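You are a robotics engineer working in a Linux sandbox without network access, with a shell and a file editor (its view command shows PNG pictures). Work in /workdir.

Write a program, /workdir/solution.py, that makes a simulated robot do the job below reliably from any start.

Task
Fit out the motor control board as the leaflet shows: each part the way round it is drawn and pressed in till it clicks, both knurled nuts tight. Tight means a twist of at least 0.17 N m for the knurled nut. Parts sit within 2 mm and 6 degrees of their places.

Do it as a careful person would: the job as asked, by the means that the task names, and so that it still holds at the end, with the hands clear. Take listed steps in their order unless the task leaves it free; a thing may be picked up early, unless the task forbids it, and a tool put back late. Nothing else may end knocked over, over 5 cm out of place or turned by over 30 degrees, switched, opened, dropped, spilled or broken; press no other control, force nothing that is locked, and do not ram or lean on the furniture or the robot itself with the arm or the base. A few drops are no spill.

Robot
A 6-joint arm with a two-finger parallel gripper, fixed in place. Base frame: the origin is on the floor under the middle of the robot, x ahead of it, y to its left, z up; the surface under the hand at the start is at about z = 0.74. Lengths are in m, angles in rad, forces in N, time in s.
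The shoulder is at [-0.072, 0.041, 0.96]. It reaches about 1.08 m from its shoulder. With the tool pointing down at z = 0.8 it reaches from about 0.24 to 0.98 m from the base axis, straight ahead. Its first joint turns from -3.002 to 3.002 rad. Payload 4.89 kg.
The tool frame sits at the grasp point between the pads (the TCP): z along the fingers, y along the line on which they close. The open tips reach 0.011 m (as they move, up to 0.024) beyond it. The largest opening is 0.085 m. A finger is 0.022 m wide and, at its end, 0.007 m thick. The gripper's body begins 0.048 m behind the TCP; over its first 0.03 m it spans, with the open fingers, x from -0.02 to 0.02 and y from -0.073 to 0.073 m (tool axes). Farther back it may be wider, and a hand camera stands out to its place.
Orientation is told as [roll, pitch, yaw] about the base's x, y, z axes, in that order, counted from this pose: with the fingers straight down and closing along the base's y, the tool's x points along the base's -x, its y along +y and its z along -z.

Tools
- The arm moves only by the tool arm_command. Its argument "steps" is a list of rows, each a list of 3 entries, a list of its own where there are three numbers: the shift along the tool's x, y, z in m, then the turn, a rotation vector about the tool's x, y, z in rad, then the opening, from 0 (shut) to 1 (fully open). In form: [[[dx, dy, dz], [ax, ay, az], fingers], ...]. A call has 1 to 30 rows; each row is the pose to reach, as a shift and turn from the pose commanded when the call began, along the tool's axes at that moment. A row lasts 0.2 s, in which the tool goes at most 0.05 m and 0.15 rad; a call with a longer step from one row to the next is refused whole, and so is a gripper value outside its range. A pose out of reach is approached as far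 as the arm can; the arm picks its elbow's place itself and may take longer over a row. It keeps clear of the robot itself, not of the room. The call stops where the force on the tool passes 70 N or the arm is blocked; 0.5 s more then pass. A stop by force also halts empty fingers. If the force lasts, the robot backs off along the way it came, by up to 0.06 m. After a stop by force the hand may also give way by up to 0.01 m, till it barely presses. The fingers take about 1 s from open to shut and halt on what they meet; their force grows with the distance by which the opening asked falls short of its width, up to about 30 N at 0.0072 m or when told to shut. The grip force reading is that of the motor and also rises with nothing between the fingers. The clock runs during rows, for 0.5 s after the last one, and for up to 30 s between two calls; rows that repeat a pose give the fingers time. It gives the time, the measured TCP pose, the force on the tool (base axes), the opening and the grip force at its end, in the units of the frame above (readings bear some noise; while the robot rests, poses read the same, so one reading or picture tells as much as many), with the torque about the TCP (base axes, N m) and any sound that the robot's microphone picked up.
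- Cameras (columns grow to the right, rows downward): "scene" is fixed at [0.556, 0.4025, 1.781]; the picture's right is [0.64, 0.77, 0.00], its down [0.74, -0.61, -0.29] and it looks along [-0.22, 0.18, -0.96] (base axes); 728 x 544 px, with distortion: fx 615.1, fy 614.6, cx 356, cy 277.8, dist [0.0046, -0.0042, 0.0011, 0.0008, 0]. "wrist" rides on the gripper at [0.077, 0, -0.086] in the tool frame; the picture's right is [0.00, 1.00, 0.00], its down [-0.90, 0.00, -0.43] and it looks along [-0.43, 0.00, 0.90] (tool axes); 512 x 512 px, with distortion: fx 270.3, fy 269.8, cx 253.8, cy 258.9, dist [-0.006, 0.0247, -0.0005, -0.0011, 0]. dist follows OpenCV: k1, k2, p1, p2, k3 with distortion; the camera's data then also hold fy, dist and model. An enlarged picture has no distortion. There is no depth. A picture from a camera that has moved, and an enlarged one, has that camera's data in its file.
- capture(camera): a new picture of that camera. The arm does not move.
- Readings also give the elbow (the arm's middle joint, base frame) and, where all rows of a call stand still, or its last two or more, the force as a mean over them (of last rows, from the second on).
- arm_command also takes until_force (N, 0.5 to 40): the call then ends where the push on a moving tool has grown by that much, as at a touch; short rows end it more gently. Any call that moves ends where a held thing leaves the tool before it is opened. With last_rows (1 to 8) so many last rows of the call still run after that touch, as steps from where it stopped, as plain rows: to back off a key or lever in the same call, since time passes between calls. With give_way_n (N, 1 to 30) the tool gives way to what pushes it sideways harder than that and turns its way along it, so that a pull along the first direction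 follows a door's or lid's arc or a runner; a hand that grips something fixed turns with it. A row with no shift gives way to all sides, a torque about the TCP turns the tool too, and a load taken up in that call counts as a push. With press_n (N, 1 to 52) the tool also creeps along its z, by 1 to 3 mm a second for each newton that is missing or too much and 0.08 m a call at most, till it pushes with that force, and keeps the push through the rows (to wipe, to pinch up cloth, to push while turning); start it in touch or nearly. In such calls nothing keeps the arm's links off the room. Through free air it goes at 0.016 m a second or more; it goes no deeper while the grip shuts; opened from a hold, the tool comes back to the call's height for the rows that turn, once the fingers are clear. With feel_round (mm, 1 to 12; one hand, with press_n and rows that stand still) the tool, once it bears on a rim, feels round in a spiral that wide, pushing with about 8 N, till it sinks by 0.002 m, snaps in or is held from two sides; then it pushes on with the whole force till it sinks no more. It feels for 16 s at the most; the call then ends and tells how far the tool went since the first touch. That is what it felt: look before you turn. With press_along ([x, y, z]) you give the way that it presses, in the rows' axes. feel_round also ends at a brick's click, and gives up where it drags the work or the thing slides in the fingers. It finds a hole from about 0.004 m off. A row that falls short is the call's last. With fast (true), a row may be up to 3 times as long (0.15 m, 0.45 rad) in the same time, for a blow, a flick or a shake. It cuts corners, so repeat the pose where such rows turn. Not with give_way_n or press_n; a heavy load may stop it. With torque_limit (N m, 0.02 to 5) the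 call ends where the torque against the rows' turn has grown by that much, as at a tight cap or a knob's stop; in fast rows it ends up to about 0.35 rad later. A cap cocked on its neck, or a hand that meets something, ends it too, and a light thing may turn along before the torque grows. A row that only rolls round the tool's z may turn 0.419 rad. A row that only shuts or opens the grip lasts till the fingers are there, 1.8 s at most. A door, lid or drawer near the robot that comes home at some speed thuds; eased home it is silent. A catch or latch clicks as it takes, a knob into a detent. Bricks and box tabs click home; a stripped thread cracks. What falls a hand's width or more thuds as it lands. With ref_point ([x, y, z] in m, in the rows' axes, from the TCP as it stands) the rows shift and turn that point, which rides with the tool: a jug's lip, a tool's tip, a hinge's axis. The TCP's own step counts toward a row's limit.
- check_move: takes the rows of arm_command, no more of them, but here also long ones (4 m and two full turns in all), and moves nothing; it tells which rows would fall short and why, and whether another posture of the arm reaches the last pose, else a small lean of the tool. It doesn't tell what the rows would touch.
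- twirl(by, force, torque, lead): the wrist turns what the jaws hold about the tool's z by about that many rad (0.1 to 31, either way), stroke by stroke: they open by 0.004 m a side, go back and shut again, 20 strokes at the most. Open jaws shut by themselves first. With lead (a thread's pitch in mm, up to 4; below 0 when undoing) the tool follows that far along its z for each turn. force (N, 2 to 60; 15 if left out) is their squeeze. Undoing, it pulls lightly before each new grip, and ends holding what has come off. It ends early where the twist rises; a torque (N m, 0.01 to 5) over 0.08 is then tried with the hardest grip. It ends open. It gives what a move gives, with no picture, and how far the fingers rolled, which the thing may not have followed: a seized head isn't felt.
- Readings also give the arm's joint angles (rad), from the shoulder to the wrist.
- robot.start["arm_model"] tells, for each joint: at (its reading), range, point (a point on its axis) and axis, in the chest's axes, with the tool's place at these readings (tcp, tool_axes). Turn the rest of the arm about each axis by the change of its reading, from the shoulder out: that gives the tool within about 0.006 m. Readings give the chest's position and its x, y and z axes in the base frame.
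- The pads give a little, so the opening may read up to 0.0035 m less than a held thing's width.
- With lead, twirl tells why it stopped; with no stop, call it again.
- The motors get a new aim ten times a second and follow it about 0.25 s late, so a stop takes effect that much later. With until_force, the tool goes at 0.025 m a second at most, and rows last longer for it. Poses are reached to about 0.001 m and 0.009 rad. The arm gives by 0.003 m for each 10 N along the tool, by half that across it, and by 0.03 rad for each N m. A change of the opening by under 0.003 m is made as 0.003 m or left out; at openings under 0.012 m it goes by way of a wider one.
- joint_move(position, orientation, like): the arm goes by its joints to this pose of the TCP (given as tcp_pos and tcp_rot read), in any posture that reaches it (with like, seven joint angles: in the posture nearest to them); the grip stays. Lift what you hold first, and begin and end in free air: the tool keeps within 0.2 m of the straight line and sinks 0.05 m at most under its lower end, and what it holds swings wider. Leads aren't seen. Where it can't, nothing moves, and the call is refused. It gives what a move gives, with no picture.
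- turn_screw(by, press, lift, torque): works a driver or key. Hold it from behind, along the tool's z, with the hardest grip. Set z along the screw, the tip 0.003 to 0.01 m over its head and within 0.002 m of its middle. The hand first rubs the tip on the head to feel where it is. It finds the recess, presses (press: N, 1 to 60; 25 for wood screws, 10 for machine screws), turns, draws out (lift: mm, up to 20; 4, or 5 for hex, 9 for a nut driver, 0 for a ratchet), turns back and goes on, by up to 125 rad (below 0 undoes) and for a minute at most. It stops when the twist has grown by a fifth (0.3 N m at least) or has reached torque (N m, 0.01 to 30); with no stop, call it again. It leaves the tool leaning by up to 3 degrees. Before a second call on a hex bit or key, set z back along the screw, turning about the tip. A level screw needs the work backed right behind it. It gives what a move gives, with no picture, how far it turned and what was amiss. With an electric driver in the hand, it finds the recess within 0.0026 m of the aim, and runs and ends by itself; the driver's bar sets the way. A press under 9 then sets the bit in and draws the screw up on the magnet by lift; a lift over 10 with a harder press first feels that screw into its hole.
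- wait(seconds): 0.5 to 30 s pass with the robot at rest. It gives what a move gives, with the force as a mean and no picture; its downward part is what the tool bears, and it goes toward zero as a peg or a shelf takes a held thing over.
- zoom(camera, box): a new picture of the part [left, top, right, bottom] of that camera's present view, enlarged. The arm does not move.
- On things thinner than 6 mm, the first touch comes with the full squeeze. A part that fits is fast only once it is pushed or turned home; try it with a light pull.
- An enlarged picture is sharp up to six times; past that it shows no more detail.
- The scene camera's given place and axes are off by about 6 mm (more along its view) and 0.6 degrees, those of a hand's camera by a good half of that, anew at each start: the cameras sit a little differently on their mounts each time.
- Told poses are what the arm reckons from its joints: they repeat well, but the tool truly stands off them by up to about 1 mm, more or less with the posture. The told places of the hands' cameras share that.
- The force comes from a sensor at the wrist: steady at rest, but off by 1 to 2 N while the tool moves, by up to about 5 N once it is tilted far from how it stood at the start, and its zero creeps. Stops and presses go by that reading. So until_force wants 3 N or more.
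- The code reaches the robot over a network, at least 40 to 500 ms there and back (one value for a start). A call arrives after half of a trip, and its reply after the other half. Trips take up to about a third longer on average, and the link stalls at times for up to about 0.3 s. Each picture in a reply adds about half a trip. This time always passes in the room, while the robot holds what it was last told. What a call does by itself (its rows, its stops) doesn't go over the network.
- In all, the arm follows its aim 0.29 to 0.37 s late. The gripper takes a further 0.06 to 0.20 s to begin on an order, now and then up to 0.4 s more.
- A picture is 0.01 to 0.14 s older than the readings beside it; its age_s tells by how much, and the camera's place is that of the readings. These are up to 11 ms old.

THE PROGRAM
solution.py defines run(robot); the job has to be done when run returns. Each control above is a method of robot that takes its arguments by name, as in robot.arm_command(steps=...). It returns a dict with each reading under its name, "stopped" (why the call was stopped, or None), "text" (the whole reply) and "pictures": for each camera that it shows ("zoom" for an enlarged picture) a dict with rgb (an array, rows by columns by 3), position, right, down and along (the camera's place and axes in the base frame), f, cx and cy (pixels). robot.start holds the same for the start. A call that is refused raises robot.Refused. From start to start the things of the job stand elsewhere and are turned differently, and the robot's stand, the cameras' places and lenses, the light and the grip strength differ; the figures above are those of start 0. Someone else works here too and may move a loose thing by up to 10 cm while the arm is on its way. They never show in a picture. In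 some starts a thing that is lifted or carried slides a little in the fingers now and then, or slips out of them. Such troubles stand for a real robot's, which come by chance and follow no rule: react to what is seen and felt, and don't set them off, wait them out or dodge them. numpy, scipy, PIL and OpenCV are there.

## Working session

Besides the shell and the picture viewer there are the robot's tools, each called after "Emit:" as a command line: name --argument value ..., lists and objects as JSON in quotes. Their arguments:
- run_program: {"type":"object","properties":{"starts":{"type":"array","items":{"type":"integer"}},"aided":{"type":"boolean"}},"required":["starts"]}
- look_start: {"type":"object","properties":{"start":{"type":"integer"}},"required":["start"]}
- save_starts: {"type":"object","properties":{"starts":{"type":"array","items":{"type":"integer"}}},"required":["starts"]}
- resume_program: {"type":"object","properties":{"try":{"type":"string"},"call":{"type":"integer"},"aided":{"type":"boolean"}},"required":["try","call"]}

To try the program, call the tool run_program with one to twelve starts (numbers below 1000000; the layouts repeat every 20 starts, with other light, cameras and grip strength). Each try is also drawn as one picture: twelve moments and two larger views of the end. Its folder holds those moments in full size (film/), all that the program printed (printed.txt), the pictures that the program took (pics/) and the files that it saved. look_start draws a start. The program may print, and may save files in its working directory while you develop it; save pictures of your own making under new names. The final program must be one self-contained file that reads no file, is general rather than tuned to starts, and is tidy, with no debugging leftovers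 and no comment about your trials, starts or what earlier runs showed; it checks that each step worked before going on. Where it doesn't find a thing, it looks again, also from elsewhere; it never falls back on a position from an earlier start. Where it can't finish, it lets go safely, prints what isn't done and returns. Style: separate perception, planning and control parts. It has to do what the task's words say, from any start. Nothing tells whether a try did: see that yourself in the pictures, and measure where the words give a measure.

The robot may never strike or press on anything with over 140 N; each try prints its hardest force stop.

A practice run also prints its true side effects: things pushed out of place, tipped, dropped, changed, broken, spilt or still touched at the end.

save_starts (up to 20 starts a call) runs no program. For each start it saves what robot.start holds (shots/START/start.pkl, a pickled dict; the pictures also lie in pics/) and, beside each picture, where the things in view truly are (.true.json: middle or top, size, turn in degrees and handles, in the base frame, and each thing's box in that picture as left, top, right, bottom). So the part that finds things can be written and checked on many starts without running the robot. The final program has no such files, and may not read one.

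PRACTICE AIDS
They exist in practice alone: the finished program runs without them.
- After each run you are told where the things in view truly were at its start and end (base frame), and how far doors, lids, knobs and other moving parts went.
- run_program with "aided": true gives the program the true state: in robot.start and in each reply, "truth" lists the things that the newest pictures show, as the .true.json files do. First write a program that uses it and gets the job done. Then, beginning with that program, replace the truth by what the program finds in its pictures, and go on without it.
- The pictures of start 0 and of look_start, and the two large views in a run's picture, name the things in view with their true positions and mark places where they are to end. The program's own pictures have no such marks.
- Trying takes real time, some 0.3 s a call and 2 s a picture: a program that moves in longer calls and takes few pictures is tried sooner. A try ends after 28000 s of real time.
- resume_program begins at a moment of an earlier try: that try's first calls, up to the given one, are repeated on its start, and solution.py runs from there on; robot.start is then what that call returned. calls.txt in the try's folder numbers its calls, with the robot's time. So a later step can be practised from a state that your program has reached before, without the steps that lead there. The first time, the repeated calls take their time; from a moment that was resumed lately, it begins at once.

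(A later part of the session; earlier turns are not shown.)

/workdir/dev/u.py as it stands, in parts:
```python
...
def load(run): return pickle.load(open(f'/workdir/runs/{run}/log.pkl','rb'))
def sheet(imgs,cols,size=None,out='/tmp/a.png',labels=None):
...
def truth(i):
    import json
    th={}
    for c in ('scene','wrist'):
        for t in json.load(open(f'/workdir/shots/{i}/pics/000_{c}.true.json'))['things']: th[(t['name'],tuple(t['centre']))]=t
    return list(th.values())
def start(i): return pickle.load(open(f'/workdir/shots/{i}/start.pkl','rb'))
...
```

```bash
cd /workdir/dev; cat x_base.py u.py t_dev.py
```

```text
import numpy as np, time, pickle, cv2
from scipy.spatial.transform import Rotation as Rot
DOWN=np.diag([-1.,1,-1])
def rx(a): return Rot.from_rotvec([a,0,0]).as_matrix()
def ry(a): return Rot.from_rotvec([0,a,0]).as_matrix()
def rz(a): return Rot.from_rotvec([0,0,a]).as_matrix()
BASE=np.array([0.06,0,0.96]); LO=np.array([-2.96,-1.65,0.1,-1.15,-2.96,-3.05]); HI=np.array([2.96,1.95,2.86,4.76,2.96,3.05])
def fk(q):
    th=q[1]+q[2]-q[3]
    R=rz(q[0])@ry(th)@rx(np.pi/2-q[4])@DOWN@rz(q[5])
    W=BASE+rz(q[0])@np.array([.425*np.sin(q[1])+.392*np.sin(q[1]+q[2])+.1*np.cos(th),.134,.425*np.cos(q[1])+.392*np.cos(q[1]+q[2])-.1*np.sin(th)])
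    return W+.242*R[:,2],R
def ik(p,R,flip=1):
    W=p-.242*R[:,2]-BASE
    r=np.hypot(W[0],W[1])
    if r<.14: return None
    q1=np.arctan2(W[1],W[0])-np.arcsin(.134/r)
    M=rz(-q1)@R; z=M[:,2]
    q5=flip*np.arccos(np.clip(z[1],-1,1))
    s=np.sin(q5); th=np.arctan2(-z[0]/s,-z[2]/s)
    N=(ry(th)@rx(np.pi/2-q5)@DOWN).T@M
    q6=np.arctan2(N[1,0],N[0,0])
    u=np.sqrt(r*r-.134**2)-.1*np.cos(th); v=W[2]+.1*np.sin(th)
    c=(u*u+v*v-.425**2-.392**2)/(2*.425*.392)
    if abs(c)>1: return None
    q3=np.arccos(c); q2=np.arctan2(u,v)-np.arctan2(.392*np.sin(q3),.425+.392*c)
    q4=(q2+q3-th+1.3)%(2*np.pi)-1.3
    q=np.array([q1,q2,q3,q4,q5,q6])
    return q if np.all(q>LO) and np.all(q<HI) else None
def pose(r): return np.array(r['tcp_pos']), Rot.from_euler('xyz',r['tcp_rot']).as_matrix()@DOWN
CAMP=np.array([.077,0,-.086])
def proj(pic,P):
    d=np.atleast_2d(P)-pic['position']; x=d@pic['right']/(d@pic['along']); y=d@pic['down']/(d@pic['along'])
    return np.c_[pic['f']*x+pic['cx'],pic.get('fy',pic['f'])*y+pic['cy']]
class X:
    def __init__(s,robot):
        s.r=robot; s.last=robot.start; s.g=1.0; s.log=[]
        w=robot.start['pictures'].get('wrist')
        p,R=pose(robot.start)
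        s.Rc=np.array([[0,-.9031,-.4294],[1,0,0],[0,-.4294,.9031]])
    def jm(s,p,R):
        q=ik(np.array(p,float),R)
        if q is None: return False
        try: s.last=s.r.joint_move(position=[float(v) for v in p],orientation=Rot.from_matrix(R@DOWN).as_euler('xyz').tolist(),like=[q[0],q[1],0,*q[2:]])
        except s.r.Refused as e: print('refused',e); return False
        return True
    def go(s,p,R=None,g=None,v=0.04,w=0.14,hold=0,**kw):
        p0,R0=pose(s.last); R=R0 if R is None else R
        if g is not None: s.g=g
        d=R0.T@(np.array(p)-p0); a=Rot.from_matrix(R0.T@R).as_rotvec()
        n=int(max(1,np.ceil(np.linalg.norm(d)/v),np.ceil(np.linalg.norm(a)/w)))
        m=min(n,30-hold)
        rows=[[(d*k/n).tolist(),(a*k/n).tolist(),s.g] for k in range(1,m+1)]
        s.last=s.r.arm_command(steps=rows+rows[-1:]*hold,**kw)
        if m<n and not s.last['stopped']: s.go(p,R,g,v,w,hold,**kw)
        return s.last
    def grip(s,g):
        s.g=g; s.last=s.r.arm_command(steps=[[[0,0,0],[0,0,0],g]]*3); return s.last
    def wait(s,t=.5): s.last=s.r.wait(seconds=t); return s.last
    def cam(s):
        p,R=pose(s.last); C=R@s.Rc
        return dict(position=p+R@CAMP,right=C[:,0],down=C[:,1],along=C[:,2],f=270.3,cx=253.8,cy=258.9)
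    def shot(s,P,rad,tag):
        c=s.cam(); u=proj(c,P)[0]; h=max(43,rad*270/((P-c['position'])@c['along'])); u=np.clip(u,h,511-h)
        pic=s.r.zoom(camera='wrist',box=[int(u[0]-h),int(u[1]-h),int(u[0]-h)+int(2*h),int(u[1]-h)+int(2*h)])['pictures']['zoom']
        s.keep(pic,tag); return pic
    def keep(s,pic,tag):
        s.log.append(dict(pic=pic,tag=tag,read={k:v for k,v in s.last.items() if k not in('pictures','text')}))
    def save(s): pickle.dump(s.log,open('log.pkl','wb'))
    def viewpose(s,P,az,tilt,dist):
        """tool yaw az (camera looks toward az), tool pitch tilt (camera-up positive); target on the optical axis"""
        R=rz(az)@ry(-tilt)@DOWN
        return np.array(P)-dist*(R@s.Rc)[:,2]-R@CAMP,R
import pickle, numpy as np, cv2, sys, glob
from PIL import Image, ImageDraw
def load(run): return pickle.load(open(f'/workdir/runs/{run}/log.pkl','rb'))
def sheet(imgs,cols,size=None,out='/tmp/a.png',labels=None):
    imgs=[Image.fromarray(np.ascontiguousarray(i)) if not isinstance(i,Image.Image) else i for i in imgs]
    if size: imgs=[i.resize((size,int(size*i.height/i.width)),Image.LANCZOS) for i in imgs]
    w=max(i.width for i in imgs); h=max(i.height for i in imgs)
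    W=Image.new('RGB',(w*cols,h*((len(imgs)+cols-1)//cols)))
    for k,i in enumerate(imgs):
        W.paste(i,((k%cols)*w,(k//cols)*h))
        if labels is not None: ImageDraw.Draw(W).text(((k%cols)*w+3,(k//cols)*h+3),str(labels[k]),fill=(255,255,0),stroke_width=1,stroke_fill=(0,0,0))
    W.save(out)
def proj(pic,P):
    d=np.asarray(P)-pic['position']; z=d@pic['along']; x=d@pic['right']/z; y=d@pic['down']/z
    if 'dist' in pic:
        k1,k2,p1,p2,_=pic['dist']; r=x*x+y*y; s=1+k1*r+k2*r*r
        x,y=x*s+2*p1*x*y+p2*(r+2*x*x),y*s+p1*(r+2*y*y)+2*p2*x*y
    return np.stack([pic['f']*x+pic['cx'],pic.get('fy',pic['f'])*y+pic['cy']],-1)
def ortho(pic,c,ex,ey,w,h,res):
    u=(np.arange(int(w/res))+.5)*res-w/2; v=h/2-(np.arange(int(h/res))+.5)*res
    P=np.array(c)+u[None,:,None]*np.array(ex)+v[:,None,None]*np.array(ey)
    m=proj(pic,P).astype(np.float32)
    return cv2.remap(pic['rgb'],m[...,0],m[...,1],cv2.INTER_CUBIC)
def truth(i):
    import json
    th={}
    for c in ('scene','wrist'):
        for t in json.load(open(f'/workdir/shots/{i}/pics/000_{c}.true.json'))['things']: th[(t['name'],tuple(t['centre']))]=t
    return list(th.values())
def start(i): return pickle.load(open(f'/workdir/shots/{i}/start.pkl','rb'))
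def grid(img,w,h,res,step,c=(0,0),lab=2):
    im=Image.fromarray(img); d=ImageDraw.Draw(im,'RGBA')
    for k in range(int(np.ceil((c[0]-w/2)/step)),int((c[0]+w/2)/step)+1):
        u=(k*step-c[0]+w/2)/res-.5; d.line([(u,0),(u,im.height)],fill=(255,255,255,110 if k%lab==0 else 45))
        if k%lab==0: d.text((u+2,0),f'{k*step*1000:.0f}',fill=(255,255,0),stroke_width=1,stroke_fill=(0,0,0))
    for k in range(int(np.ceil((c[1]-h/2)/step)),int((c[1]+h/2)/step)+1):
        u=(c[1]+h/2-k*step)/res-.5; d.line([(0,u),(im.width,u)],fill=(255,255,255,110 if k%lab==0 else 45))
        if k%lab==0: d.text((0,u),f'{k*step*1000:.0f}',fill=(255,255,0),stroke_width=1,stroke_fill=(0,0,0))
    return np.array(im)
def gam(im,g=.55): return (255*(im/255.)**g).astype(np.uint8)
from u import *
def camT(pic):
    C=np.c_[pic['right'],pic['down'],pic['along']]; U,_,V=np.linalg.svd(C); return pose(U@V,pic['position'])
def mkview(pic,X=np.eye(4),gain=1): return View(pic['rgb'].astype(np.float32)*np.float32(gain),camT(pic)@X,pic['f'],pic['cx'],pic['cy'])
def overlay(shape,T,view,rad=None,size=500,g=.7,pixel=None,more=()):
    c=apply(T,shape.middle); rad=rad or shape.radius*1.2
    v=view.around(c,rad,pixel or 1e-5); k=size/max(v.size)
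    im=gam(np.clip(cv2.resize(v.rgb,None,fx=k,fy=k,interpolation=cv2.INTER_CUBIC),0,255),g)
    for s,t in [(shape,T),*more]:
        e=Edges(s,t,v)
        for u in (v.project(e.points)+.5)*k-.5: cv2.circle(im,(int(round(u[0]*16)),int(round(u[1]*16))),14,(255,0,255),-1,cv2.LINE_AA,4)
    return im
def tune(build,P,free,groups,pixel,rounds=4,width=1.5,pri=3.):
    """groups: list of (pose, [views]); every view gets its own shift, every group its own pose"""
    P=dict(P); P0=dict(P); st=[[T.copy(),np.zeros((len(V),3))] for T,V in groups]
    for it in range(rounds):
        S=Shape(build(P)); D=[(Shape(build({**P,k:P[k]+.01})).quads-S.quads)/.01 for k in free]
        m=len(free); Hs=np.eye(m)/pri**2; gs=-np.array([P[k]-P0[k] for k in free])/pri**2
        for s,(T,V) in zip(st,groups):
            f=refine(S,s[0],V,[pixel],slips=s[1],slack=.5*MM); s[0],s[1]=f.T,f.slips
            n=m+6+3*len(V); H=np.zeros((n,n)); g=np.zeros(n); H[m+6:,m+6:]=np.eye(n-m-6)/(.5*MM)**2; g[m+6:]=-s[1].ravel()/(.5*MM)**2
            H[m:m+6,m:m+6]+=np.eye(6)
            piv=apply(f.T,S.middle)
            for k,v in enumerate(V):
                e=Edges(S,shifted(f.T,f.slips[k]),v.around(piv,S.radius+9*pixel,pixel))
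                if len(e.points)<5: continue
                J=np.zeros((len(e.points),n)); J[:,m:m+6]=e.slopes(piv); J[:,m+6+3*k:m+9+3*k]=J[:,m:m+3]
                fa,ed,sh=e.source
                for j,d in enumerate(D):
                    J[:,j]=np.sum(((d[fa,ed]*(1-sh[:,None])+d[fa,(ed+1)%4]*sh[:,None])@f.T[:3,:3].T)*J[:,m:m+3],1)
                o,w=e.pull(np.zeros(len(J)),width); w=w*.3
                H+=(J*w[:,None]).T@J; g+=J.T@(w*o)*(1+.8/width**2)
            K=H[:m,m:]@np.linalg.inv(H[m:,m:]); Hs+=H[:m,:m]-K@H[m:,:m]; gs+=g[:m]-K@g[m:]
        x=np.linalg.solve(Hs,gs)
        for k,d in zip(free,x): P[k]+=d
    sd=np.sqrt(np.diag(np.linalg.inv(Hs)))
    print(' '.join(f'{k}={P[k]:.2f}'+(f'(±{s:.1f})' if s>.1 else '') for k,s in zip(free,sd)))
    return P,st
```

```bash
cd /workdir/dev; cat t_board.py t_board2.py t_parts.py t_m2.py t_f.py t_f2.py t_he.py t_colour0.py
```

```text
for f in ('p0_head','p1_shapes','t_colour0','p3_fit','t_dev'): exec(open(f'/workdir/dev/{f}.py').read())
np.set_printoptions(precision=2,suppress=True,linewidth=160)
P=dict(zc=10,zp=14,h=8.5,ht=8.5,hf=8.5,hr=8.5,px=200,py=126,x0=-69,pitch=32.5,ty=47,dy=7,drow=12.7,dl=23.6,w=5,tl=23,tw=11,cx=-58,cy=-38,cl=48,crow=15.2,
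 rx=9,ry=-38,rl=23,kx=72.5,ky=-41,krow=16,kl=20,fx=79,fy=-7.5,fp=27.5,fl=19,wall=1.8,rim=.8,twall=2,pl=-92,pr=50,pyy=7,zs=49,zt=63,pd=9,td=6,fpl=27,fpw=15,
 mx=-15.8,ml=4,mw=8.5,oy=7.5,ol=22,ow=3.5,cmx=-28.5,rmy=-8.5,rml=16.5,rmw=4,kmy=-18,kml=24.5,sx=95,sy=58.5,sd=5,capx=29,capp=12.5,capy=-54,capd=7.5,caph=10)
def board(P):
    p=type('P',(),P); z=p.zp
    S=[prism(rounded(0,0,210,140,7),0,p.zc,BLACK),block(0,0,p.px,p.py,z-1.6,z,PCB)]
    so=lambda x,y,l,h: socket(x,y,l,p.w,z,z+h,BLACK,p.wall,p.rim)
    for i in range(4):
        x=p.x0+i*p.pitch
        S+=[so(x,p.dy+s*p.drow/2,p.dl,p.h) for s in(-1,1)]+[socket(x,p.ty,p.tl,p.tw,z,z+p.ht,GREEN,p.twall,p.rim)]
        S+=[decal(rectangle(x+p.mx,p.dy,p.ml,p.mw),z,WHITE),decal(rectangle(x,p.ty+p.oy,p.ol,p.ow),z,ORANGE)]
    S+=[so(p.cx,p.cy+s*p.crow/2,p.cl,p.h) for s in(-1,1)]+[so(p.rx,p.ry,p.rl,p.h)]+[so(p.kx,p.ky+s*p.krow/2,p.kl,p.hr) for s in(-1,1)]
    for i,m in enumerate((YELLOW,SKY,RED)): S+=[so(p.fx,p.fy+i*p.fp,p.fl,p.hf),decal(rectangle(p.fx,p.fy+i*p.fp,p.fpl,p.fpw),z,m)]
    S+=[decal(rectangle(p.cx+p.cmx,p.cy,p.ml,p.mw),z,WHITE),decal(rectangle(p.rx,p.ry+p.rmy,p.rml,p.rmw),z,WHITE),decal(rectangle(p.kx,p.ky+p.kmy,p.kml,p.rmw),z,WHITE)]
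    for x in(p.pl,p.pr): S+=[prism(circle(x,p.pyy,p.pd),z,p.zs,GOLD),prism(circle(x,p.pyy,p.td),p.zs,p.zt,METAL)]
    for a in(-1,1):
        S+=[prism(circle(a*p.sx,b*p.sy,p.sd,12),z,z+1,METAL) for b in(-1,1)]
    S+=[prism(circle(p.capx+i*p.capp,p.capy,p.capd),z,z+p.caph,BLACK) for i in(0,1)]
    return S
if __name__=='__main__':
    G=[]
    for run in ('005_start0','005_start1','005_start9'):
        L=load(run); b=[t for t in L[0]['read']['truth'] if 'chassis' in t['name']][0]
        T0=flat_pose([*b['centre'][:2],.74],b['yaw']*DEG)
        for i in range(0,len(L),7):
            V=[mkview(l['pic']) for l in L[i:i+7]]
            f=refine(Shape(board(P)),T0,V[:1],[2*MM,1.5*MM,MM,MM,.5*MM]); G.append((f.T,V))
    free=[k for k in P if k not in('zc',)]+['zc']
    P,st=tune(board,P,free,[(T,V[:1]) for T,V in G],.5*MM,6,2.5)
    for s,(T,V) in zip(st,G): T[:]=s[0]
    P,st=tune(board,P,free,G,.25*MM,5,2)
    for s,(T,V) in zip(st,G): T[:]=s[0]
    P,st=tune(board,P,free,G,.15*MM,3,1.5)
    pickle.dump((P,st),open('board.pkl','wb'))
    S=Shape(board(P)); sheet([overlay(S,shifted(st[g][0],st[g][1][k]),G[g][1][k],size=700) for g,k in((3,0),(3,2),(7,6),(7,5))],2)
__name__='x'; exec(open('t_board.py').read())
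P,st=pickle.load(open('board.pkl','rb'))
P.update(zp=12,zc=8,h=8.4,hf=9,hr=9,ht=9,w=4.8,wall=1.7,rim=.7,twall=1.9,tw=10.6,x0=-68,pitch=32,ty=44,dy=6,cx=-56,cy=-38,ry=-38,rx=8,kx=72,ky=-41,fx=78,fy=-8,fp=27,pl=-90,pr=50,pyy=6,px=196,py=124,sd=5,sx=93,sy=57,mw=8.2,oy=9,rmy=-8,kmy=-17.5,zs=44,zt=62)
G=[];k=0
for run in ('005_start0','005_start1','005_start9'):
    L=load(run)
    for i in range(0,len(L),7): G.append((st[k][0],[mkview(l['pic']) for l in L[i:i+7]])); k+=1
free='zc zp h hf hr ht w wall rim twall tw tl dl cl rl kl fl dy cy ry ky fy ty mw oy rmy kmy zs zt drow crow krow sd'.split()
P,st=tune(board,P,free,G,.13*MM,5,1.2)
pickle.dump((P,st),open('board2.pkl','wb'))
im=[]
for g,k,c in ((4,2,(-68,6)),(4,2,(-68,44)),(4,6,(78,19)),(4,5,(72,-41))):
    L=load('005_start1'); T=shifted(st[g][0],st[g][1][k])
    im.append(grid(gam(ortho(L[k]['pic'],apply(T,np.array([*c,12+8.7])*MM),T[:3,0],T[:3,1],.028,.024,.00004),.5),.028,.024,.00004,.001))
sheet(im,2)
for f in ('p0_head','p1_shapes','t_colour0','p3_fit','t_dev'): exec(open(f'/workdir/dev/{f}.py').read())
np.set_printoptions(precision=2,suppress=True,linewidth=160)
def O(P): return type('P',(),P)
def header(n,row,L,p):
    S=[]
    for s in(-1,1):
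        S+=[block(0,s*row/2,L,p.hw,0,p.hh,BLACK)]+[block((i-(n-1)/2)*2.54,s*row/2,.64,.64,-p.pin,0,GOLD) for i in range(n)]
    return S
def sink(p,z,m):
    return [block(p.sx,0,p.sl,p.sw,z,z+p.sb,m)]+[block(p.sx,(i-2)*(p.sw-p.ft)/4,p.sl,p.ft,z+p.sb,p.top,m) for i in range(5)]
def driver(P):
    p=O(P); z=p.hh+p.t
    return header(8,12.7,p.hl,p)+[block(0,0,p.L,p.W,p.hh,z,PURPLE,.2),block(p.tx,0,p.tl,p.tw,z,p.tz,WHITE,.4)]+sink(p,z,BLUE)
def cpu(P):
    p=O(P); z=p.hh+p.t
    return header(17,15.2,p.hl,p)+[block(0,0,p.L,p.W,p.hh,z,NAVY,.2),block(p.tx,0,p.tl,p.tw,z,p.tz,METAL,.7),block(p.cx,0,p.cl,p.cl,z,p.cz,BLACK)]+sink(p,z,METAL)
def terminal(P):
    p=O(P)
    return [block(0,p.by,p.L,p.W,0,p.H,GREEN,p.bev),block(0,p.oy,p.ol,p.ow,p.H,p.top,ORANGE,p.bev),block(0,0,p.pl,p.pw,-p.pin+p.ch,0,GREEN),block(0,0,p.pl,p.pw,-p.pin,-p.pin+p.ch,GREEN,0,p.tp)]+[decal(circle((i-1.5)*p.sp,p.sy,p.sd,8),p.H,METAL) for i in range(4)]
def fuse(P):
    p=O(P)
    return [block(0,0,p.L,p.W,0,p.H,RED,p.bev),block(0,0,p.cl,p.cw,p.H,p.top,RED,p.bev)]+[block(s*p.bx,0,p.bl,p.bw,-p.pin,0,METAL) for s in(-1,1)]
def relay(P):
    p=O(P)
    return [block(0,0,p.L,p.W,0,p.H,BLACK,p.bev),decal(rectangle(0,p.sy,p.sl,p.sw),p.H,WHITE)]+[block(s*p.bx,t*8,p.bl,p.bw,-p.pin,0,GOLD) for s in(-1,1) for t in(-1,1)]
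def radio(P):
    p=O(P)
    return [block(0,p.hy,p.hl,p.hw,0,p.hh,BLACK),block(0,p.by,p.L,p.t,p.hh,p.top,RED,.2),block(0,p.by-p.t/2-p.sw/2,p.sl,p.sw,p.s0,p.s1,METAL,.4)]+[block((i-3.5)*2.54,0,.64,.64,-6,0,GOLD) for i in range(8)]
def bridge(P):
    p=O(P); S=[]
    for s in(-1,1):
        S+=[block(s*(p.B/2+p.hx-p.w/2)/2,0,p.hx-p.w/2-p.B/2,p.w,0,p.t,ORANGE)]
        o=rounded(s*p.hx,0,p.w,p.w,p.r,3); o[s*(o[:,0]-s*p.hx)<0]=rounded(s*p.hx,0,p.w,p.w,.3,3)[s*(o[:,0]-s*p.hx)<0]
        a=(np.arange(16)+8.5)*np.pi/8
        S+=[tube(o,np.c_[s*p.hx+p.hd/2*np.cos(a),p.hd/2*np.sin(a)],0,p.t,ORANGE)]
    S+=[prism(rounded(0,0,p.B,p.B,p.br),0,p.t,ORANGE),prism(rounded(0,0,p.F,p.F,p.fr),p.t,p.top,BLACK)]
    return S
M={'motor driver':(driver,dict(hw=2.5,hh=2.5,pin=6,hl=20.3,t=1.6,L=20.3,W=15.4,tx=-7.5,tl=4.5,tw=8,tz=8.5,sx=1.5,sl=12,sw=11,sb=2,ft=1.2,top=16)),
'processor card':(cpu,dict(hw=2.5,hh=2.5,pin=6,hl=43.2,t=1.6,L=43.2,W=18,tx=-18.5,tl=9,tw=8,tz=8,sx=1.5,sl=12,sw=12,sb=2,ft=1.2,top=16,cx=15.5,cl=5,cz=5.3)),
'terminal block':(terminal,dict(by=0,L=21,W=13,H=15,bev=.5,oy=4.3,ol=21,ow=4.4,top=19,pl=18,pw=6.4,pin=7,ch=1.5,tp=.8,sp=5,sy=-2,sd=3.4)),
'flat fuse':(fuse,dict(L=19,W=5,H=11,bev=.4,cl=19,cw=6,top=13,bx=4.6,bl=5.2,bw=.8,pin=7)),
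'relay':(relay,dict(L=26,W=26,H=25,bev=.8,sy=-9,sl=22,sw=5,bx=5,bl=6,bw=.8,pin=7)),
'radio card':(radio,dict(hy=0,hl=20.3,hw=2.5,hh=2.5,by=2,L=22,t=1.6,top=30,sw=3,sl=15,s0=6,s1=21)),
'fan bridge':(bridge,dict(B=42,hx=70,w=16,t=4,r=7,hd=7.5,br=4,F=40,fr=4,top=16))}
HE=pickle.load(open('he.pkl','rb'))
def groups(name):
    for run in ('006_start6','006_start9','006_start11'):
        L=load(run); d={}
        for l in L:
            if isinstance(l['tag'],dict) and l['tag']['name']==name: d.setdefault(tuple(l['tag']['centre']),(l['tag'],[]))[1].append(mkview(l['pic'],pose(None,[0,0,-.0027])@HE[run] if 0 else HE[run]))
        for t,V in d.values():
            if len(V)>2: yield run,t,V
def edge_score(S,T,V,sl,px): return np.mean([Edges(S,shifted(T,s),v.around(apply(T,S.middle),S.radius+9*px,px)).support() for v,s in zip(V,sl)])
if __name__=='__main__':
  res={}
  for name,(b,P) in M.items():
    S=Shape(b(P)); G=[]; k=3 if 'bridge' in name else 1
    for run,t,V in groups(name):
        c=np.array(t['centre'])+[0,0,.002]; best=None
        cands=[rot(EZ*(t['yaw']*DEG+y))@rot(EX*s*t['tilt']*DEG)@rot(EZ*z) for y in(0,np.pi) for s in((1,-1) if t['tilt']%180 else(1,)) for z in((0,np.pi/2,-np.pi/2) if name=='relay' or (name=='terminal block' and t['tilt']) else (0,))]
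        if name=='relay' or 'term' in name: cands+=[rot(EZ*np.pi/2)@R for R in cands]
        for R in cands:
            f=refine(S,pose(R,c-R@S.middle),V,np.array([.8,.6,.4,.3,.2])*MM*k,slack=.5*MM); s=edge_score(S,f.T,V,f.slips,.2*MM*k)
            if best is None or s>best[0]: best=(s,f.T)
        print(name,run,t['tilt'],round(best[0],2),(apply(best[1],S.middle)-t['centre'])*1e3); G.append((best[1],V))
    free=[q for q in P if q not in('bev','hx')]
    P,st=tune(b,P,free,G,.25*MM*k,4,2,1.5)
    for s,(T,V) in zip(st,G): T[:]=s[0]
    P,st=tune(b,P,free,G,.12*MM*k,4,1.5,1.)
    res[name]=(P,st); S=Shape(b(P))
    res[name]+=([overlay(S,shifted(s[0],s[1][j]),V[j],size=384) for s,(T,V) in zip(st,G) for j in(0,2)],)
  pickle.dump(res,open('parts.pkl','wb'))
for f in ('p0_head','p1_shapes','t_colour0','p3_fit','t_dev'): exec(open(f'/workdir/dev/{f}.py').read())
np.set_printoptions(precision=2,suppress=True,linewidth=160)
L=load('008_start16'); X=pickle.load(open('he.pkl','rb'))['008_start16']
def O(P): return type('P',(),P)
def matA(P):
    p=O(P); z=8; S=[block(0,0,p.L,p.W,0,8,MAT),decal(rectangle(0,p.ly,p.ll,p.lw),8,WHITE)]
    def so(x,y,l,w,row,turn):
        return [socket(*( (x+d,y,w,l) if turn else (x,y+d,l,w)),z,z+p.h,WHITE,1.87,.87) for d in ((-row/2,row/2) if row else (0,))]
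    for i in range(4): S+=so(p.x0+i*p.pitch,p.ty,22.3,10.7,0,i==2)+so(p.x0+i*p.pitch,p.dy,23.1,5.1,12.7,i==1)
    return S+so(p.cx,p.cy,46.7,5.1,15.2,0)+so(p.rx,p.ry,23.1,5.1,0,0)
def matB(P):
    p=O(P); z=8; S=[block(0,0,p.L,p.W,0,8,MAT),decal(rectangle(0,p.ly,p.ll,p.lw),8,WHITE)]
    S+=[socket(p.fx+i*p.fp,p.fy,18.6,5.1,z,z+8.7,WHITE,1.87,.87) for i in range(3)]+[socket(p.kx+s*8,p.ky,5.1,20.4,z,z+8.7,WHITE,1.87,.87) for s in(-1,1)]
    return S+[block(s*p.sx,p.sy,6,p.sl,8,15,WHITE) for s in(-1,1)]
PA=dict(L=240,W=220,ly=-103,ll=90,lw=10,h=8.7,x0=-82.5,pitch=55,ty=4,dy=-60,cx=-45,cy=67,rx=55,ry=66)
PB=dict(L=240,W=220,ly=-103,ll=90,lw=10,fx=-78,fp=60,fy=-66,kx=-76,ky=-4,sx=45,sy=66,sl=24)
im=[]
for b,P,n,cx in((matA,PA,'A',.07),(matB,PB,'B',.56)):
    V=[mkview(l['pic'],X) for l in L if l['tag']=='mat'+n]; Z=[mkview(l['pic'],X) for l in L if l['tag']=='matz'+n]
    T=refine(Shape(b(P)),pose(None,[cx,.748,.742]),V,np.array([3,2,1.5,1,1])*MM).T
    P,st=tune(b,P,list(P),[(T,V)],.8*MM,6,2.5); P,st=tune(b,P,list(P),[(st[0][0],V+Z)],.3*MM,5,2); print(st[0][0][:3,3]*1e3,rotvec(st[0][0][:3,:3])*1e3)
    im.append(overlay(Shape(b(P)),shifted(st[0][0],st[0][1][0]),V[0],size=512))
im+=[L[29]['pic']['rgb'],L[30]['pic']['rgb'],L[35]['pic']['rgb'],L[38]['pic']['rgb'],L[46]['pic']['rgb'],gam(L[51]['pic']['rgb']),gam(L[50]['pic']['rgb'])]
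sheet(im,3,480)
V=[mkview(L[i]['pic'],X) for i in(48,49)]
for a,b in (((241,1122),(1028,1061)),((486,1062),(1282,1124)),((523,1273),(1247,1287)),((275,1287),(997,1276))):
    A=np.zeros((3,3));r=np.zeros(3)
    for v,u in zip(V,(np.array(a)-[0,770],np.array(b)-[770,770])):
        d=v.ray(u*512/770); Q=np.eye(3)-np.outer(d,d); A+=Q; r+=Q@v.eye
    print((np.linalg.solve(A,r)-[.07,.748,.74])*1e3)
for f in ('p0_head','p1_shapes','t_colour0','p3_fit','t_dev'): exec(open(f'/workdir/dev/{f}.py').read())
np.set_printoptions(precision=2,suppress=True,linewidth=160)
def O(P): return type('P',(),P)
def tip(gap): return .011-.044+np.sqrt(.0575**2-(gap/2-.0057)**2)
def pads(P,gap):
    p=O(P); S=[]; t=tip(gap)/MM; g=gap/MM/2+p.dg
    o=rounded(0,t-p.L/2,p.W,p.L,p.r,3); o[:8]=rounded(0,t-p.L/2,p.W,p.L,.05,3)[:8]
    for s in(-1,1):
        for y0,y1,m in((g,g+p.a,BLACK),(g+p.a,g+p.b,PAD)):
            so=prism(o,*sorted((-s*y0,-s*y1)),m)
            so.faces=[(q[:,[0,2,1]]*[1,-1,1],m,b) for q,m,b in so.faces]; S.append(so)
    return S
P=dict(dg=0,L=37.5,W=22,r=3,a=1.3,b=6.4)
a=np.arctan2(.4307,.9025)
CAM=pose(np.array([[0,-np.cos(a),-np.sin(a)],[1,0,0],[0,-np.sin(a),np.cos(a)]]),[.0765,0,-.087])
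HE=pickle.load(open("he.pkl","rb")); im=[]
#CUT
L=load('008_start16'); 
for gi in ((50,51,52),(53,54,55),(56,57),(58,59)):
    gap=L[gi[0]]['read']['finger_gap']
    V=[View(L[i]['pic']['rgb'].astype(np.float32),CAM@HE['008_start16'],*[L[i]['pic'][k] for k in('f','cx','cy')]) for i in gi]
    b=lambda P:pads(P,gap)
    f=refine(Shape(b(P)),np.eye(4),V,np.array([1,.7,.5,.3,.3,.2,.2,.12,.12])*MM,slack=1e-6)
    Xn=inv(CAM)@inv(f.T)@V[0].camera
    print(gap,f.T[:3,3]*1e3,rotvec(f.T[:3,:3])*1e3,'X',Xn[:3,3]*1e3,rotvec(Xn[:3,:3])*1e3)
    im+=[overlay(Shape(b(P)),f.T,V[k],rad=.08,size=480,g=.5) for k in (0,-1)]
print(HE['008_start16'][:3,3]*1e3,rotvec(HE['008_start16'][:3,:3])*1e3)
sheet(im[:6],3)
exec(open('t_f.py').read().split('#CUT')[0])
L=load('008_start16'); P.update(r=4.5)
for gi in ((50,51,52),(53,54,55),(56,57)):
    gap=L[gi[0]]['read']['finger_gap']
    V=[View(L[i]['pic']['rgb'].astype(np.float32),CAM@HE['008_start16'],*[L[i]['pic'][k] for k in('f','cx','cy')]) for i in gi]
    b=lambda P:pads(P,gap)
    pr=(np.eye(4),np.diag([1,1,1,1e6,1e6,1e6]))
    for r in (3.5,4,4.5,5):
        f=refine(Shape(b({**P,'r':r})),np.eye(4),V,np.array([1,.7,.5,.3,.3,.2,.2,.12,.12])*MM,slack=1e-6,prior=pr)
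        print(gap,r,f.T[:3,3]*1e3,rotvec(f.T[:3,:3])*1e3,[round(Edges(Shape(b({**P,'r':r})),f.T,v).support(),2) for v in V])
    Q,st=tune(b,P,['L','W','r','a','b'],[(f.T,V)],.1*MM,5,1.5,1); print(st[0][0][:3,3]*1e3,rotvec(st[0][0][:3,:3])*1e3,st[0][1].ravel()*1e3)
    im+=[overlay(Shape(b(Q)),shifted(st[0][0],st[0][1][-1]),V[-1],rad=.08,size=480,g=.8)]
sheet(im,3)
__name__='x'; exec(open('t_board.py').read())
from scipy.optimize import least_squares
P,st=pickle.load(open('board2.pkl','rb')); S=Shape(board(P))
out={}
for run in ('005_start0','005_start1','005_start9','006_start6','006_start9','006_start11','008_start16'):
    L=load(run); b=[t for t in L[0]['read']['truth'] if 'chassis' in t['name']][0]
    T0=flat_pose([*b['centre'][:2],.74],b['yaw']*DEG); obs=[]
    for i,l in enumerate(L):
        if l['tag']=='board':
            v=mkview(l['pic']); f=refine(S,T0,[v],[2*MM,1.5*MM,MM,MM,.5*MM,.4*MM,.4*MM],slack=1e-6)
            if run<'006' or run>'008':
                g=refine(S,f.T,[mkview(m['pic']) for m in L[i:i+(7 if run<'006' else 3)]],[.3*MM,.15*MM,.15*MM],slack=1e-6); print('   zoomed vs wide',1e3*(g.T[:3,3]-f.T[:3,3]),1e3*rotvec(g.T[:3,:3]@f.T[:3,:3].T)); f=g
            obs.append((v.camera,inv(v.camera)@f.T))
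    def un(x): return pose(rot(x[3:6]),x[:3]),T0@pose(rot(x[9:12]),x[6:9])
    def res(x):
        X,B=un(x); r=[]
        for C,M in obs:
            E=inv(B)@C@X@M; r+=[E[:3,3]/.3e-3,rotvec(E[:3,:3])/1.5e-3]
        return np.concatenate(r+[x[:3]/4e-3,x[3:6]/.007])
    s=least_squares(res,np.zeros(12),x_scale=1e-3); X,B=un(s.x)
    print(run,'X',s.x[:6]*1e3,'B',s.x[6:]*1e3,'sd',np.sqrt(np.diag(np.linalg.inv(s.jac.T@s.jac)))[:9]*1e3)
    print((s.fun[:-6].reshape(-1,6)*np.array([.3]*3+[1.5]*3)))
    out[run]=X
pickle.dump(out,open('he.pkl','wb'))
def material_share(colours, material):
    return np.full(np.broadcast_shapes(colours.shape[:-1],np.shape(material)),0.5,np.float32)
```

View /workdir/start0/pics/000_scene.png

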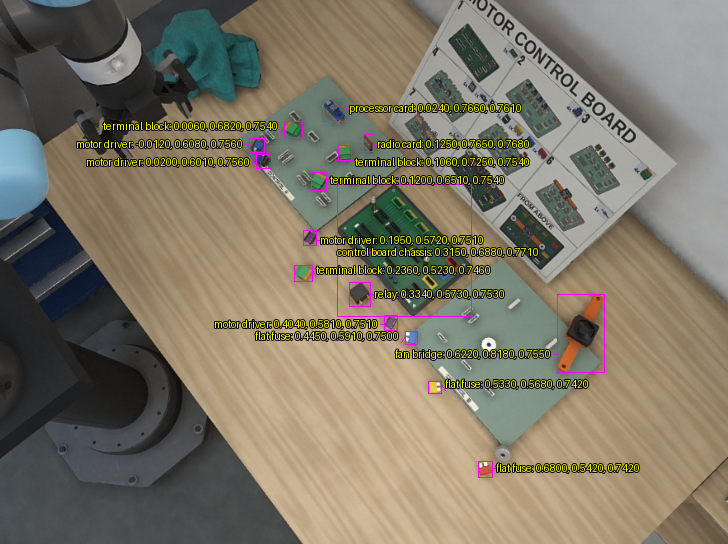

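```bash
cd /workdir/dev; python3 -c "
from u import *
import json
for t in truth(0): print(t)
print(json.load(open('/workdir/shots/0/pics/000_scene.true.json')).keys())
print(start(0).keys())
"; cat /workdir/runs/008_start16/printed.txt | tail -50 | cut -c1-300
```

```text
{'name': 'control board chassis', 'centre': [0.315, 0.688, 0.771], 'size': [0.21, 0.14, 0.063], 'yaw': 0.0, 'tilt': 0, 'foot_top_z': [0.74, 0.803], 'box': [331, 269, 425, 360]}
{'name': 'fan bridge', 'centre': [0.622, 0.818, 0.755], 'size': [0.156, 0.042, 0.016], 'yaw': 108.0, 'tilt': 5, 'foot_top_z': [0.739, 0.771], 'box': [373, 422, 394, 433]}
{'name': 'motor driver', 'centre': [-0.012, 0.608, 0.756], 'size': [0.02, 0.016, 0.022], 'yaw': 118.0, 'tilt': 98, 'foot_top_z': [0.746, 0.765], 'box': [352, 119, 373, 142]}
{'name': 'terminal block', 'centre': [0.006, 0.682, 0.754], 'size': [0.021, 0.013, 0.026], 'yaw': -71.0, 'tilt': 90, 'foot_top_z': [0.748, 0.761], 'box': [403, 133, 424, 156]}
{'name': 'motor driver', 'centre': [0.02, 0.601, 0.756], 'size': [0.02, 0.016, 0.022], 'yaw': -65.0, 'tilt': 98, 'foot_top_z': [0.746, 0.765], 'box': [345, 147, 364, 166]}
{'name': 'terminal block', 'centre': [0.12, 0.651, 0.754], 'size': [0.021, 0.013, 0.026], 'yaw': -159.0, 'tilt': 90, 'foot_top_z': [0.748, 0.761], 'box': [366, 214, 387, 231]}
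{'name': 'motor driver', 'centre': [0.404, 0.581, 0.751], 'size': [0.02, 0.016, 0.022], 'yaw': 111.0, 'tilt': 180, 'foot_top_z': [0.74, 0.762], 'box': [309, 348, 321, 362]}
{'name': 'terminal block', 'centre': [0.106, 0.725, 0.754], 'size': [0.021, 0.013, 0.026], 'yaw': -121.0, 'tilt': 90, 'foot_top_z': [0.748, 0.761], 'box': [414, 204, 438, 224]}
{'name': 'motor driver', 'centre': [0.195, 0.572, 0.751], 'size': [0.02, 0.016, 0.022], 'yaw': 107.0, 'tilt': 180, 'foot_top_z': [0.74, 0.762], 'box': [314, 258, 328, 272]}
{'name': 'terminal block', 'centre': [0.236, 0.523, 0.746], 'size': [0.021, 0.013, 0.026], 'yaw': 107.0, 'tilt': 90, 'foot_top_z': [0.74, 0.753], 'box': [284, 276, 299, 292]}
{'name': 'flat fuse', 'centre': [0.68, 0.542, 0.742], 'size': [0.019, 0.006, 0.02], 'yaw': 66.0, 'tilt': 87, 'foot_top_z': [0.739, 0.746], 'box': [283, 431, 293, 438]}
{'name': 'flat fuse', 'centre': [0.445, 0.591, 0.75], 'size': [0.019, 0.006, 0.02], 'yaw': 129.0, 'tilt': 87, 'foot_top_z': [0.747, 0.754], 'box': [312, 364, 324, 375]}
{'name': 'flat fuse', 'centre': [0.533, 0.568, 0.742], 'size': [0.019, 0.006, 0.02], 'yaw': -35.0, 'tilt': 87, 'foot_top_z': [0.739, 0.746], 'box': [297, 389, 308, 397]}
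{'name': 'relay', 'centre': [0.334, 0.573, 0.753], 'size': [0.026, 0.026, 0.032], 'yaw': -4.0, 'tilt': 90, 'foot_top_z': [0.74, 0.766], 'box': [306, 318, 323, 338]}
{'name': 'processor card', 'centre': [0.024, 0.766, 0.761], 'size': [0.045, 0.018, 0.022], 'yaw': 0.0, 'tilt': 0, 'foot_top_z': [0.75, 0.772], 'box': [459, 140, 486, 175]}
{'name': 'radio card', 'centre': [0.125, 0.765, 0.768], 'size': [0.022, 0.007, 0.036], 'yaw': 0.0, 'tilt': 0, 'foot_top_z': [0.75, 0.786], 'box': [444, 219, 464, 240]}
dict_keys(['time_s', 'things'])
dict_keys(['stopped', 'text', 'clock', 'tcp_pos', 'tcp_rot', 'contact_force', 'wrist_torque', 'finger_gap', 'grasp_force', 'joint angles', 'elbow', 'chest position', 'chest axes', 'pictures', 'arm_model'])
{'name': 'fan bridge', 'centre': [0.56, 0.814, 0.763], 'size': [0.156, 0.042, 0.016], 'yaw': 0.0, 'tilt': 0, 'foot_top_z': [0.755, 0.771]}
{'name': 'radio card', 'centre': [0.125, 0.815, 0.768], 'size': [0.022, 0.007, 0.036], 'yaw': 0.0, 'tilt': 0, 'foot_top_z': [0.75, 0.786]}
touch 0 0 stopped in row 10: the force on the tool changed by as much as was asked; the commanded pose now lies on the row's line, as far along as the tool got [0.3153, 0.5378, 0.7637] [0.0, 0.0, 0.9]
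    [0.3153, 0.5379, 0.7637] [-0.003, 0.003, 1.414] [0.11, -0.07, 0.77] 0.0 [0.31510673 0.53843838 0.76388607]
touch 0.3 0 stopped in row 11: the force on the tool changed by as much as was asked; the commanded pose now lies on the row's line, as far along as the tool got [0.3153, 0.5384, 0.7639] [-0.1, 0.1, 0.7]
    [0.3153, 0.5384, 0.764] [-0.004, 0.002, 1.414] [-0.06, -0.03, 0.7] 0.026 [0.31491342 0.53877215 0.76391165]
touch 0.3 0.785 stopped in row 10: the force on the tool changed by as much as was asked; the commanded pose now lies on the row's line, as far along as the tool got [0.3154, 0.5386, 0.7646] [2.2, -1.9, 2.6]
    [0.3154, 0.5387, 0.7646] [-0.004, -0.786, 1.419] [2.26, -1.76, 2.25] 0.026 [0.31495391 0.53972852 0.76472898]
touch 0.3 -0.785 stopped in row 9: the force on the tool changed by as much as was asked; the commanded pose now lies on the row's line, as far along as the tool got [0.3149, 0.5379, 0.7647] [-1.9, -0.1, 2.4]
    [0.315, 0.5379, 0.7647] [0.007, 0.785, 1.419] [-1.89, -0.08, 2.22] 0.026 [0.31472666 0.5377941  0.7653918 ]
touch 0.3 1.0 stopped in row 6: the force on the tool changed by as much as was asked; the commanded pose now lies on the row's line, as far along as the tool got [0.3152, 0.5389, 0.7676] [2.2, -2.2, 3.0]
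    [0.3151, 0.5388, 0.7678] [0.004, -1.0, 1.419] [2.34, -2.26, 3.21] 0.026 [0.3147104  0.54002049 0.76794682]
```

```bash
cd /workdir/dev; python3 -c "
from u import *
ab={'control board chassis':'BRD','fan bridge':'brg','motor driver':'drv','terminal block':'trm','flat fuse':'fus','relay':'rel','processor card':'cpu','radio card':'rad'}
for i in range(20):
    T=truth(i); T.sort(key=lambda t:t['name'])
    print(i,' '.join('%s(%d,%d,%d|%d,%d)'%(ab.get(t['name'],t['name'][:7]),*[round(1000*v) for v in t['centre'][:2]],round(1000*t['centre'][2]-740),t['yaw'],t['tilt']) for t in T))
"
python3 -c "
import sys; sys.path.insert(0,'/workdir/dev')
from u import *
sheet([start(i)['pictures']['scene']['rgb'] for i in range(20)],5,400)"
```

```text
0 BRD(315,688,31|0,0) brg(622,818,15|108,5) fus(680,542,2|66,87) fus(445,591,10|129,87) fus(533,568,2|-35,87) drv(-12,608,16|118,98) drv(20,601,16|-65,98) drv(404,581,11|111,180) drv(195,572,11|107,180) cpu(24,766,21|0,0) rad(125,765,28|0,0) rel(334,573,13|-4,90) trm(6,682,14|-71,90) trm(120,651,14|-159,90) trm(106,725,14|-121,90) trm(236,523,6|107,90)
1 BRD(638,335,31|-90,0) brg(577,22,16|-25,0) fus(617,-108,2|-97,87) fus(529,345,2|-101,87) fus(836,72,2|127,87) drv(503,659,11|-104,180) drv(579,702,14|-10,90) drv(610,467,16|-66,98) drv(547,591,16|-151,98) cpu(716,626,21|-90,0) rad(715,525,28|-90,0) rel(510,192,13|-29,90) trm(547,519,14|-101,90) trm(690,556,14|-84,90) trm(650,634,14|7,90) trm(440,441,6|54,90)
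2 BRD(638,335,31|-90,0) brg(777,26,17|-15,7) fus(728,197,10|109,87) fus(654,205,10|142,87) fus(736,125,10|-118,87) drv(572,715,10|174,126) drv(507,689,8|-133,98) drv(547,576,16|162,98) drv(517,395,11|-6,180) cpu(686,657,16|-15,104) rad(715,525,28|-90,0) rel(489,215,13|-6,90) trm(523,484,9|56,60) trm(616,581,14|-173,90) trm(699,562,14|-15,90) trm(470,555,6|-137,90)
3 BRD(738,235,31|-90,0) brg(655,-110,16|-178,0) fus(883,-43,2|-45,87) fus(644,330,2|-148,87) fus(797,-164,2|-6,87) drv(627,561,11|-179,180) drv(694,617,10|155,103) drv(652,490,16|90,98) drv(626,275,11|-146,180) cpu(604,456,9|-105,104) rad(815,425,28|-90,0) rel(621,31,15|-71,96) trm(572,318,6|154,90) trm(726,515,14|-23,90) trm(775,430,14|160,90) trm(630,204,6|157,90)
4 BRD(749,274,31|4,0) brg(834,-85,15|-150,10) fus(653,75,2|68,87) fus(683,121,6|-91,113) fus(718,-56,10|75,87) drv(647,635,11|-30,180) drv(635,561,11|-66,180) drv(704,376,8|83,98) drv(706,519,16|109,98) cpu(866,576,21|-90,0) rad(865,475,28|-90,0) rel(861,107,21|54,90) trm(619,394,6|-124,90) trm(783,583,14|145,90) trm(832,544,14|-32,90) trm(830,431,14|7,90)
5 BRD(674,299,31|-45,0) brg(901,180,23|-45,0) fus(973,197,2|-80,87) fus(735,199,10|-119,180) fus(1014,212,2|-38,87) drv(357,543,10|-148,103) drv(405,456,16|-34,98) drv(604,439,16|127,98) drv(475,335,11|72,180) cpu(560,522,16|124,104) rad(594,488,28|-45,0) rel(795,185,25|45,0) trm(474,570,14|-131,90) trm(510,521,14|-49,90) trm(511,413,14|159,90) trm(598,226,6|29,90)
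6 BRD(638,435,31|-90,0) brg(757,120,18|-31,7) fus(489,112,2|113,87) fus(525,268,2|171,87) fus(560,236,10|-160,87) drv(512,743,11|86,0) drv(494,701,11|-8,180) drv(516,438,11|-97,180) drv(571,685,16|-131,98) cpu(523,522,9|52,104) rad(715,625,28|-90,0) rel(535,329,13|-65,90) trm(519,688,10|121,90) trm(686,678,14|65,90) trm(638,632,14|-121,90) trm(717,574,14|122,90)
7 BRD(798,-18,31|-89,0) brg(813,-464,12|31,5) fus(933,-377,2|91,87) fus(702,-191,10|-32,87) fus(688,-321,10|31,87) drv(626,303,11|-132,180) drv(710,359,11|56,178) drv(769,333,16|124,98) drv(619,96,11|-146,180) cpu(850,312,16|96,104) rad(865,175,28|-90,0) rel(639,-196,13|48,90) trm(802,314,22|-90,0) trm(751,238,14|89,90) trm(782,258,14|80,90) trm(621,162,6|42,90)
8 BRD(651,297,31|53,0) brg(901,180,23|-45,0) fus(907,-57,2|-129,87) fus(682,95,2|139,87) fus(981,261,2|59,87) drv(413,427,16|-141,98) drv(331,436,8|-32,98) drv(465,289,11|-38,180) drv(621,443,16|51,98) cpu(472,579,16|34,104) rad(591,488,28|-44,0) rel(714,190,13|-37,90) trm(465,392,14|-134,90) trm(487,469,14|-147,90) trm(561,466,14|78,90) trm(422,319,6|86,90)
9 BRD(639,334,31|-45,0) brg(954,206,15|-131,5) fus(968,347,2|-54,87) fus(576,247,2|-29,87) fus(735,144,10|-15,87) drv(323,444,11|44,180) drv(336,428,11|-140,180) drv(491,436,16|-111,98) drv(575,462,16|82,98) cpu(488,595,21|-45,0) rad(559,523,28|-45,0) rel(760,220,25|45,0) trm(407,434,14|77,90) trm(401,526,14|-38,90) trm(495,498,22|45,0) trm(519,288,6|89,90)
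10 BRD(315,688,31|0,0) brg(722,775,16|22,6) fus(607,614,10|173,87) fus(410,571,2|-162,87) fus(512,798,10|-11,87) drv(12,629,16|-119,98) drv(33,547,11|-43,180) drv(140,534,11|-23,180) drv(136,670,16|159,98) cpu(-15,744,16|-10,104) rad(125,765,28|0,0) rel(356,579,13|-50,90) trm(161,591,14|41,90) trm(56,688,14|-165,90) trm(91,731,14|-147,90) trm(460,546,6|156,90)
11 BRD(638,-215,31|-90,0) brg(489,-557,8|113,0) fus(868,-468,2|-163,87) fus(521,-305,2|-76,87) fus(673,-591,10|-102,87) drv(500,77,11|-139,180) drv(519,170,11|144,180) drv(717,123,16|5,98) drv(489,0,11|178,180) cpu(716,76,21|-90,0) rad(715,-25,28|-90,0) rel(619,-393,21|12,90) trm(554,12,14|3,90) trm(652,58,22|-90,0) trm(699,15,14|-67,90) trm(610,-64,14|-134,90)
12 BRD(675,370,31|-43,0) brg(943,139,16|-47,0) fus(807,385,2|74,87) fus(546,342,2|-91,87) fus(957,194,10|-110,87) drv(401,459,11|-17,180) drv(330,572,10|-142,103) drv(455,416,8|134,98) drv(472,395,11|-156,180) cpu(467,659,16|-69,104) rad(594,559,28|-45,0) rel(674,203,13|79,90) trm(451,612,22|-45,0) trm(496,529,14|71,90) trm(564,578,14|15,90) trm(580,306,6|155,90)
13 BRD(709,264,31|-45,0) brg(996,41,16|37,0) fus(880,-1,10|139,87) fus(575,245,2|96,87) fus(804,-48,2|-153,87) drv(359,437,11|174,180) drv(391,486,10|14,126) drv(643,399,16|-67,98) drv(556,223,11|-163,180) cpu(521,541,16|92,104) rad(629,453,28|-45,0) rel(713,49,13|67,90) trm(456,202,6|14,90) trm(526,467,22|-45,0) trm(595,431,14|126,90) trm(656,114,6|-94,90)
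14 BRD(315,688,31|0,0) brg(700,706,12|-85,11) fus(579,877,2|-178,87) fus(466,536,2|-17,87) fus(641,801,10|-102,87) drv(-68,610,11|-92,180) drv(10,523,11|-9,180) drv(-34,720,16|155,98) drv(84,557,11|116,180) cpu(25,766,21|0,0) rad(125,765,28|0,0) rel(309,559,13|168,90) trm(196,533,6|-136,90) trm(66,716,14|88,90) trm(98,702,22|90,0) trm(160,749,14|-174,90)
15 BRD(679,319,31|48,0) brg(846,-25,13|-178,13) fus(1056,332,2|-51,87) fus(825,214,10|88,87) fus(764,58,6|178,68) drv(361,456,11|-78,180) drv(402,485,11|-21,180) drv(477,447,16|-165,98) drv(434,428,11|149,180) cpu(470,536,16|-142,104) rad(629,523,28|-45,0) rel(693,136,15|-158,97) trm(479,277,6|99,90) trm(583,537,14|127,90) trm(525,518,14|152,90) trm(641,464,14|23,90)
16 BRD(315,738,31|0,0) brg(560,814,23|0,0) fus(558,605,2|33,87) fus(426,699,10|-92,180) fus(614,864,6|-171,112) drv(-73,704,8|-151,98) drv(35,608,8|162,98) drv(104,577,11|-81,180) drv(99,620,10|10,103) cpu(25,816,21|0,0) rad(125,815,28|0,0) rel(460,627,18|-97,114) trm(171,780,14|177,90) trm(54,774,14|-121,90) trm(121,696,14|176,90) trm(357,626,6|-95,90)
17 BRD(709,334,31|-45,0) brg(936,210,23|-46,0) fus(1016,279,2|-81,87) fus(594,101,2|120,87) fus(874,30,10|21,87) drv(417,439,11|96,180) drv(362,474,11|-35,180) drv(539,307,11|-78,180) drv(616,482,16|159,98) cpu(587,445,16|74,104) rad(629,523,28|-45,0) rel(687,212,13|-38,90) trm(494,302,6|87,90) trm(547,504,14|-52,90) trm(571,530,14|-93,90) trm(440,401,6|115,90)
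18 BRD(638,335,31|-90,0) brg(715,28,22|75,6) fus(593,55,10|175,87) fus(519,320,2|22,87) fus(814,61,2|122,87) drv(555,598,16|11,98) drv(490,687,11|-161,180) drv(508,409,11|127,180) drv(620,513,16|56,98) cpu(622,666,16|107,104) rad(715,525,28|-90,0) rel(524,195,18|180,100) trm(686,686,14|-55,90) trm(681,546,14|-149,90) trm(619,589,14|-17,90) trm(468,589,6|85,90)
19 BRD(315,588,31|0,0) brg(593,471,12|-2,12) fus(420,702,2|171,87) fus(342,491,2|-65,87) fus(688,650,6|111,112) drv(-11,459,8|-31,98) drv(12,514,16|-21,98) drv(247,482,11|113,180) drv(156,658,16|-82,98) cpu(25,665,21|0,0) rad(125,664,28|0,0) rel(457,538,21|101,90) trm(126,463,10|-139,90) trm(92,573,14|-96,90) trm(81,617,14|129,90) trm(69,502,14|-18,90)
```

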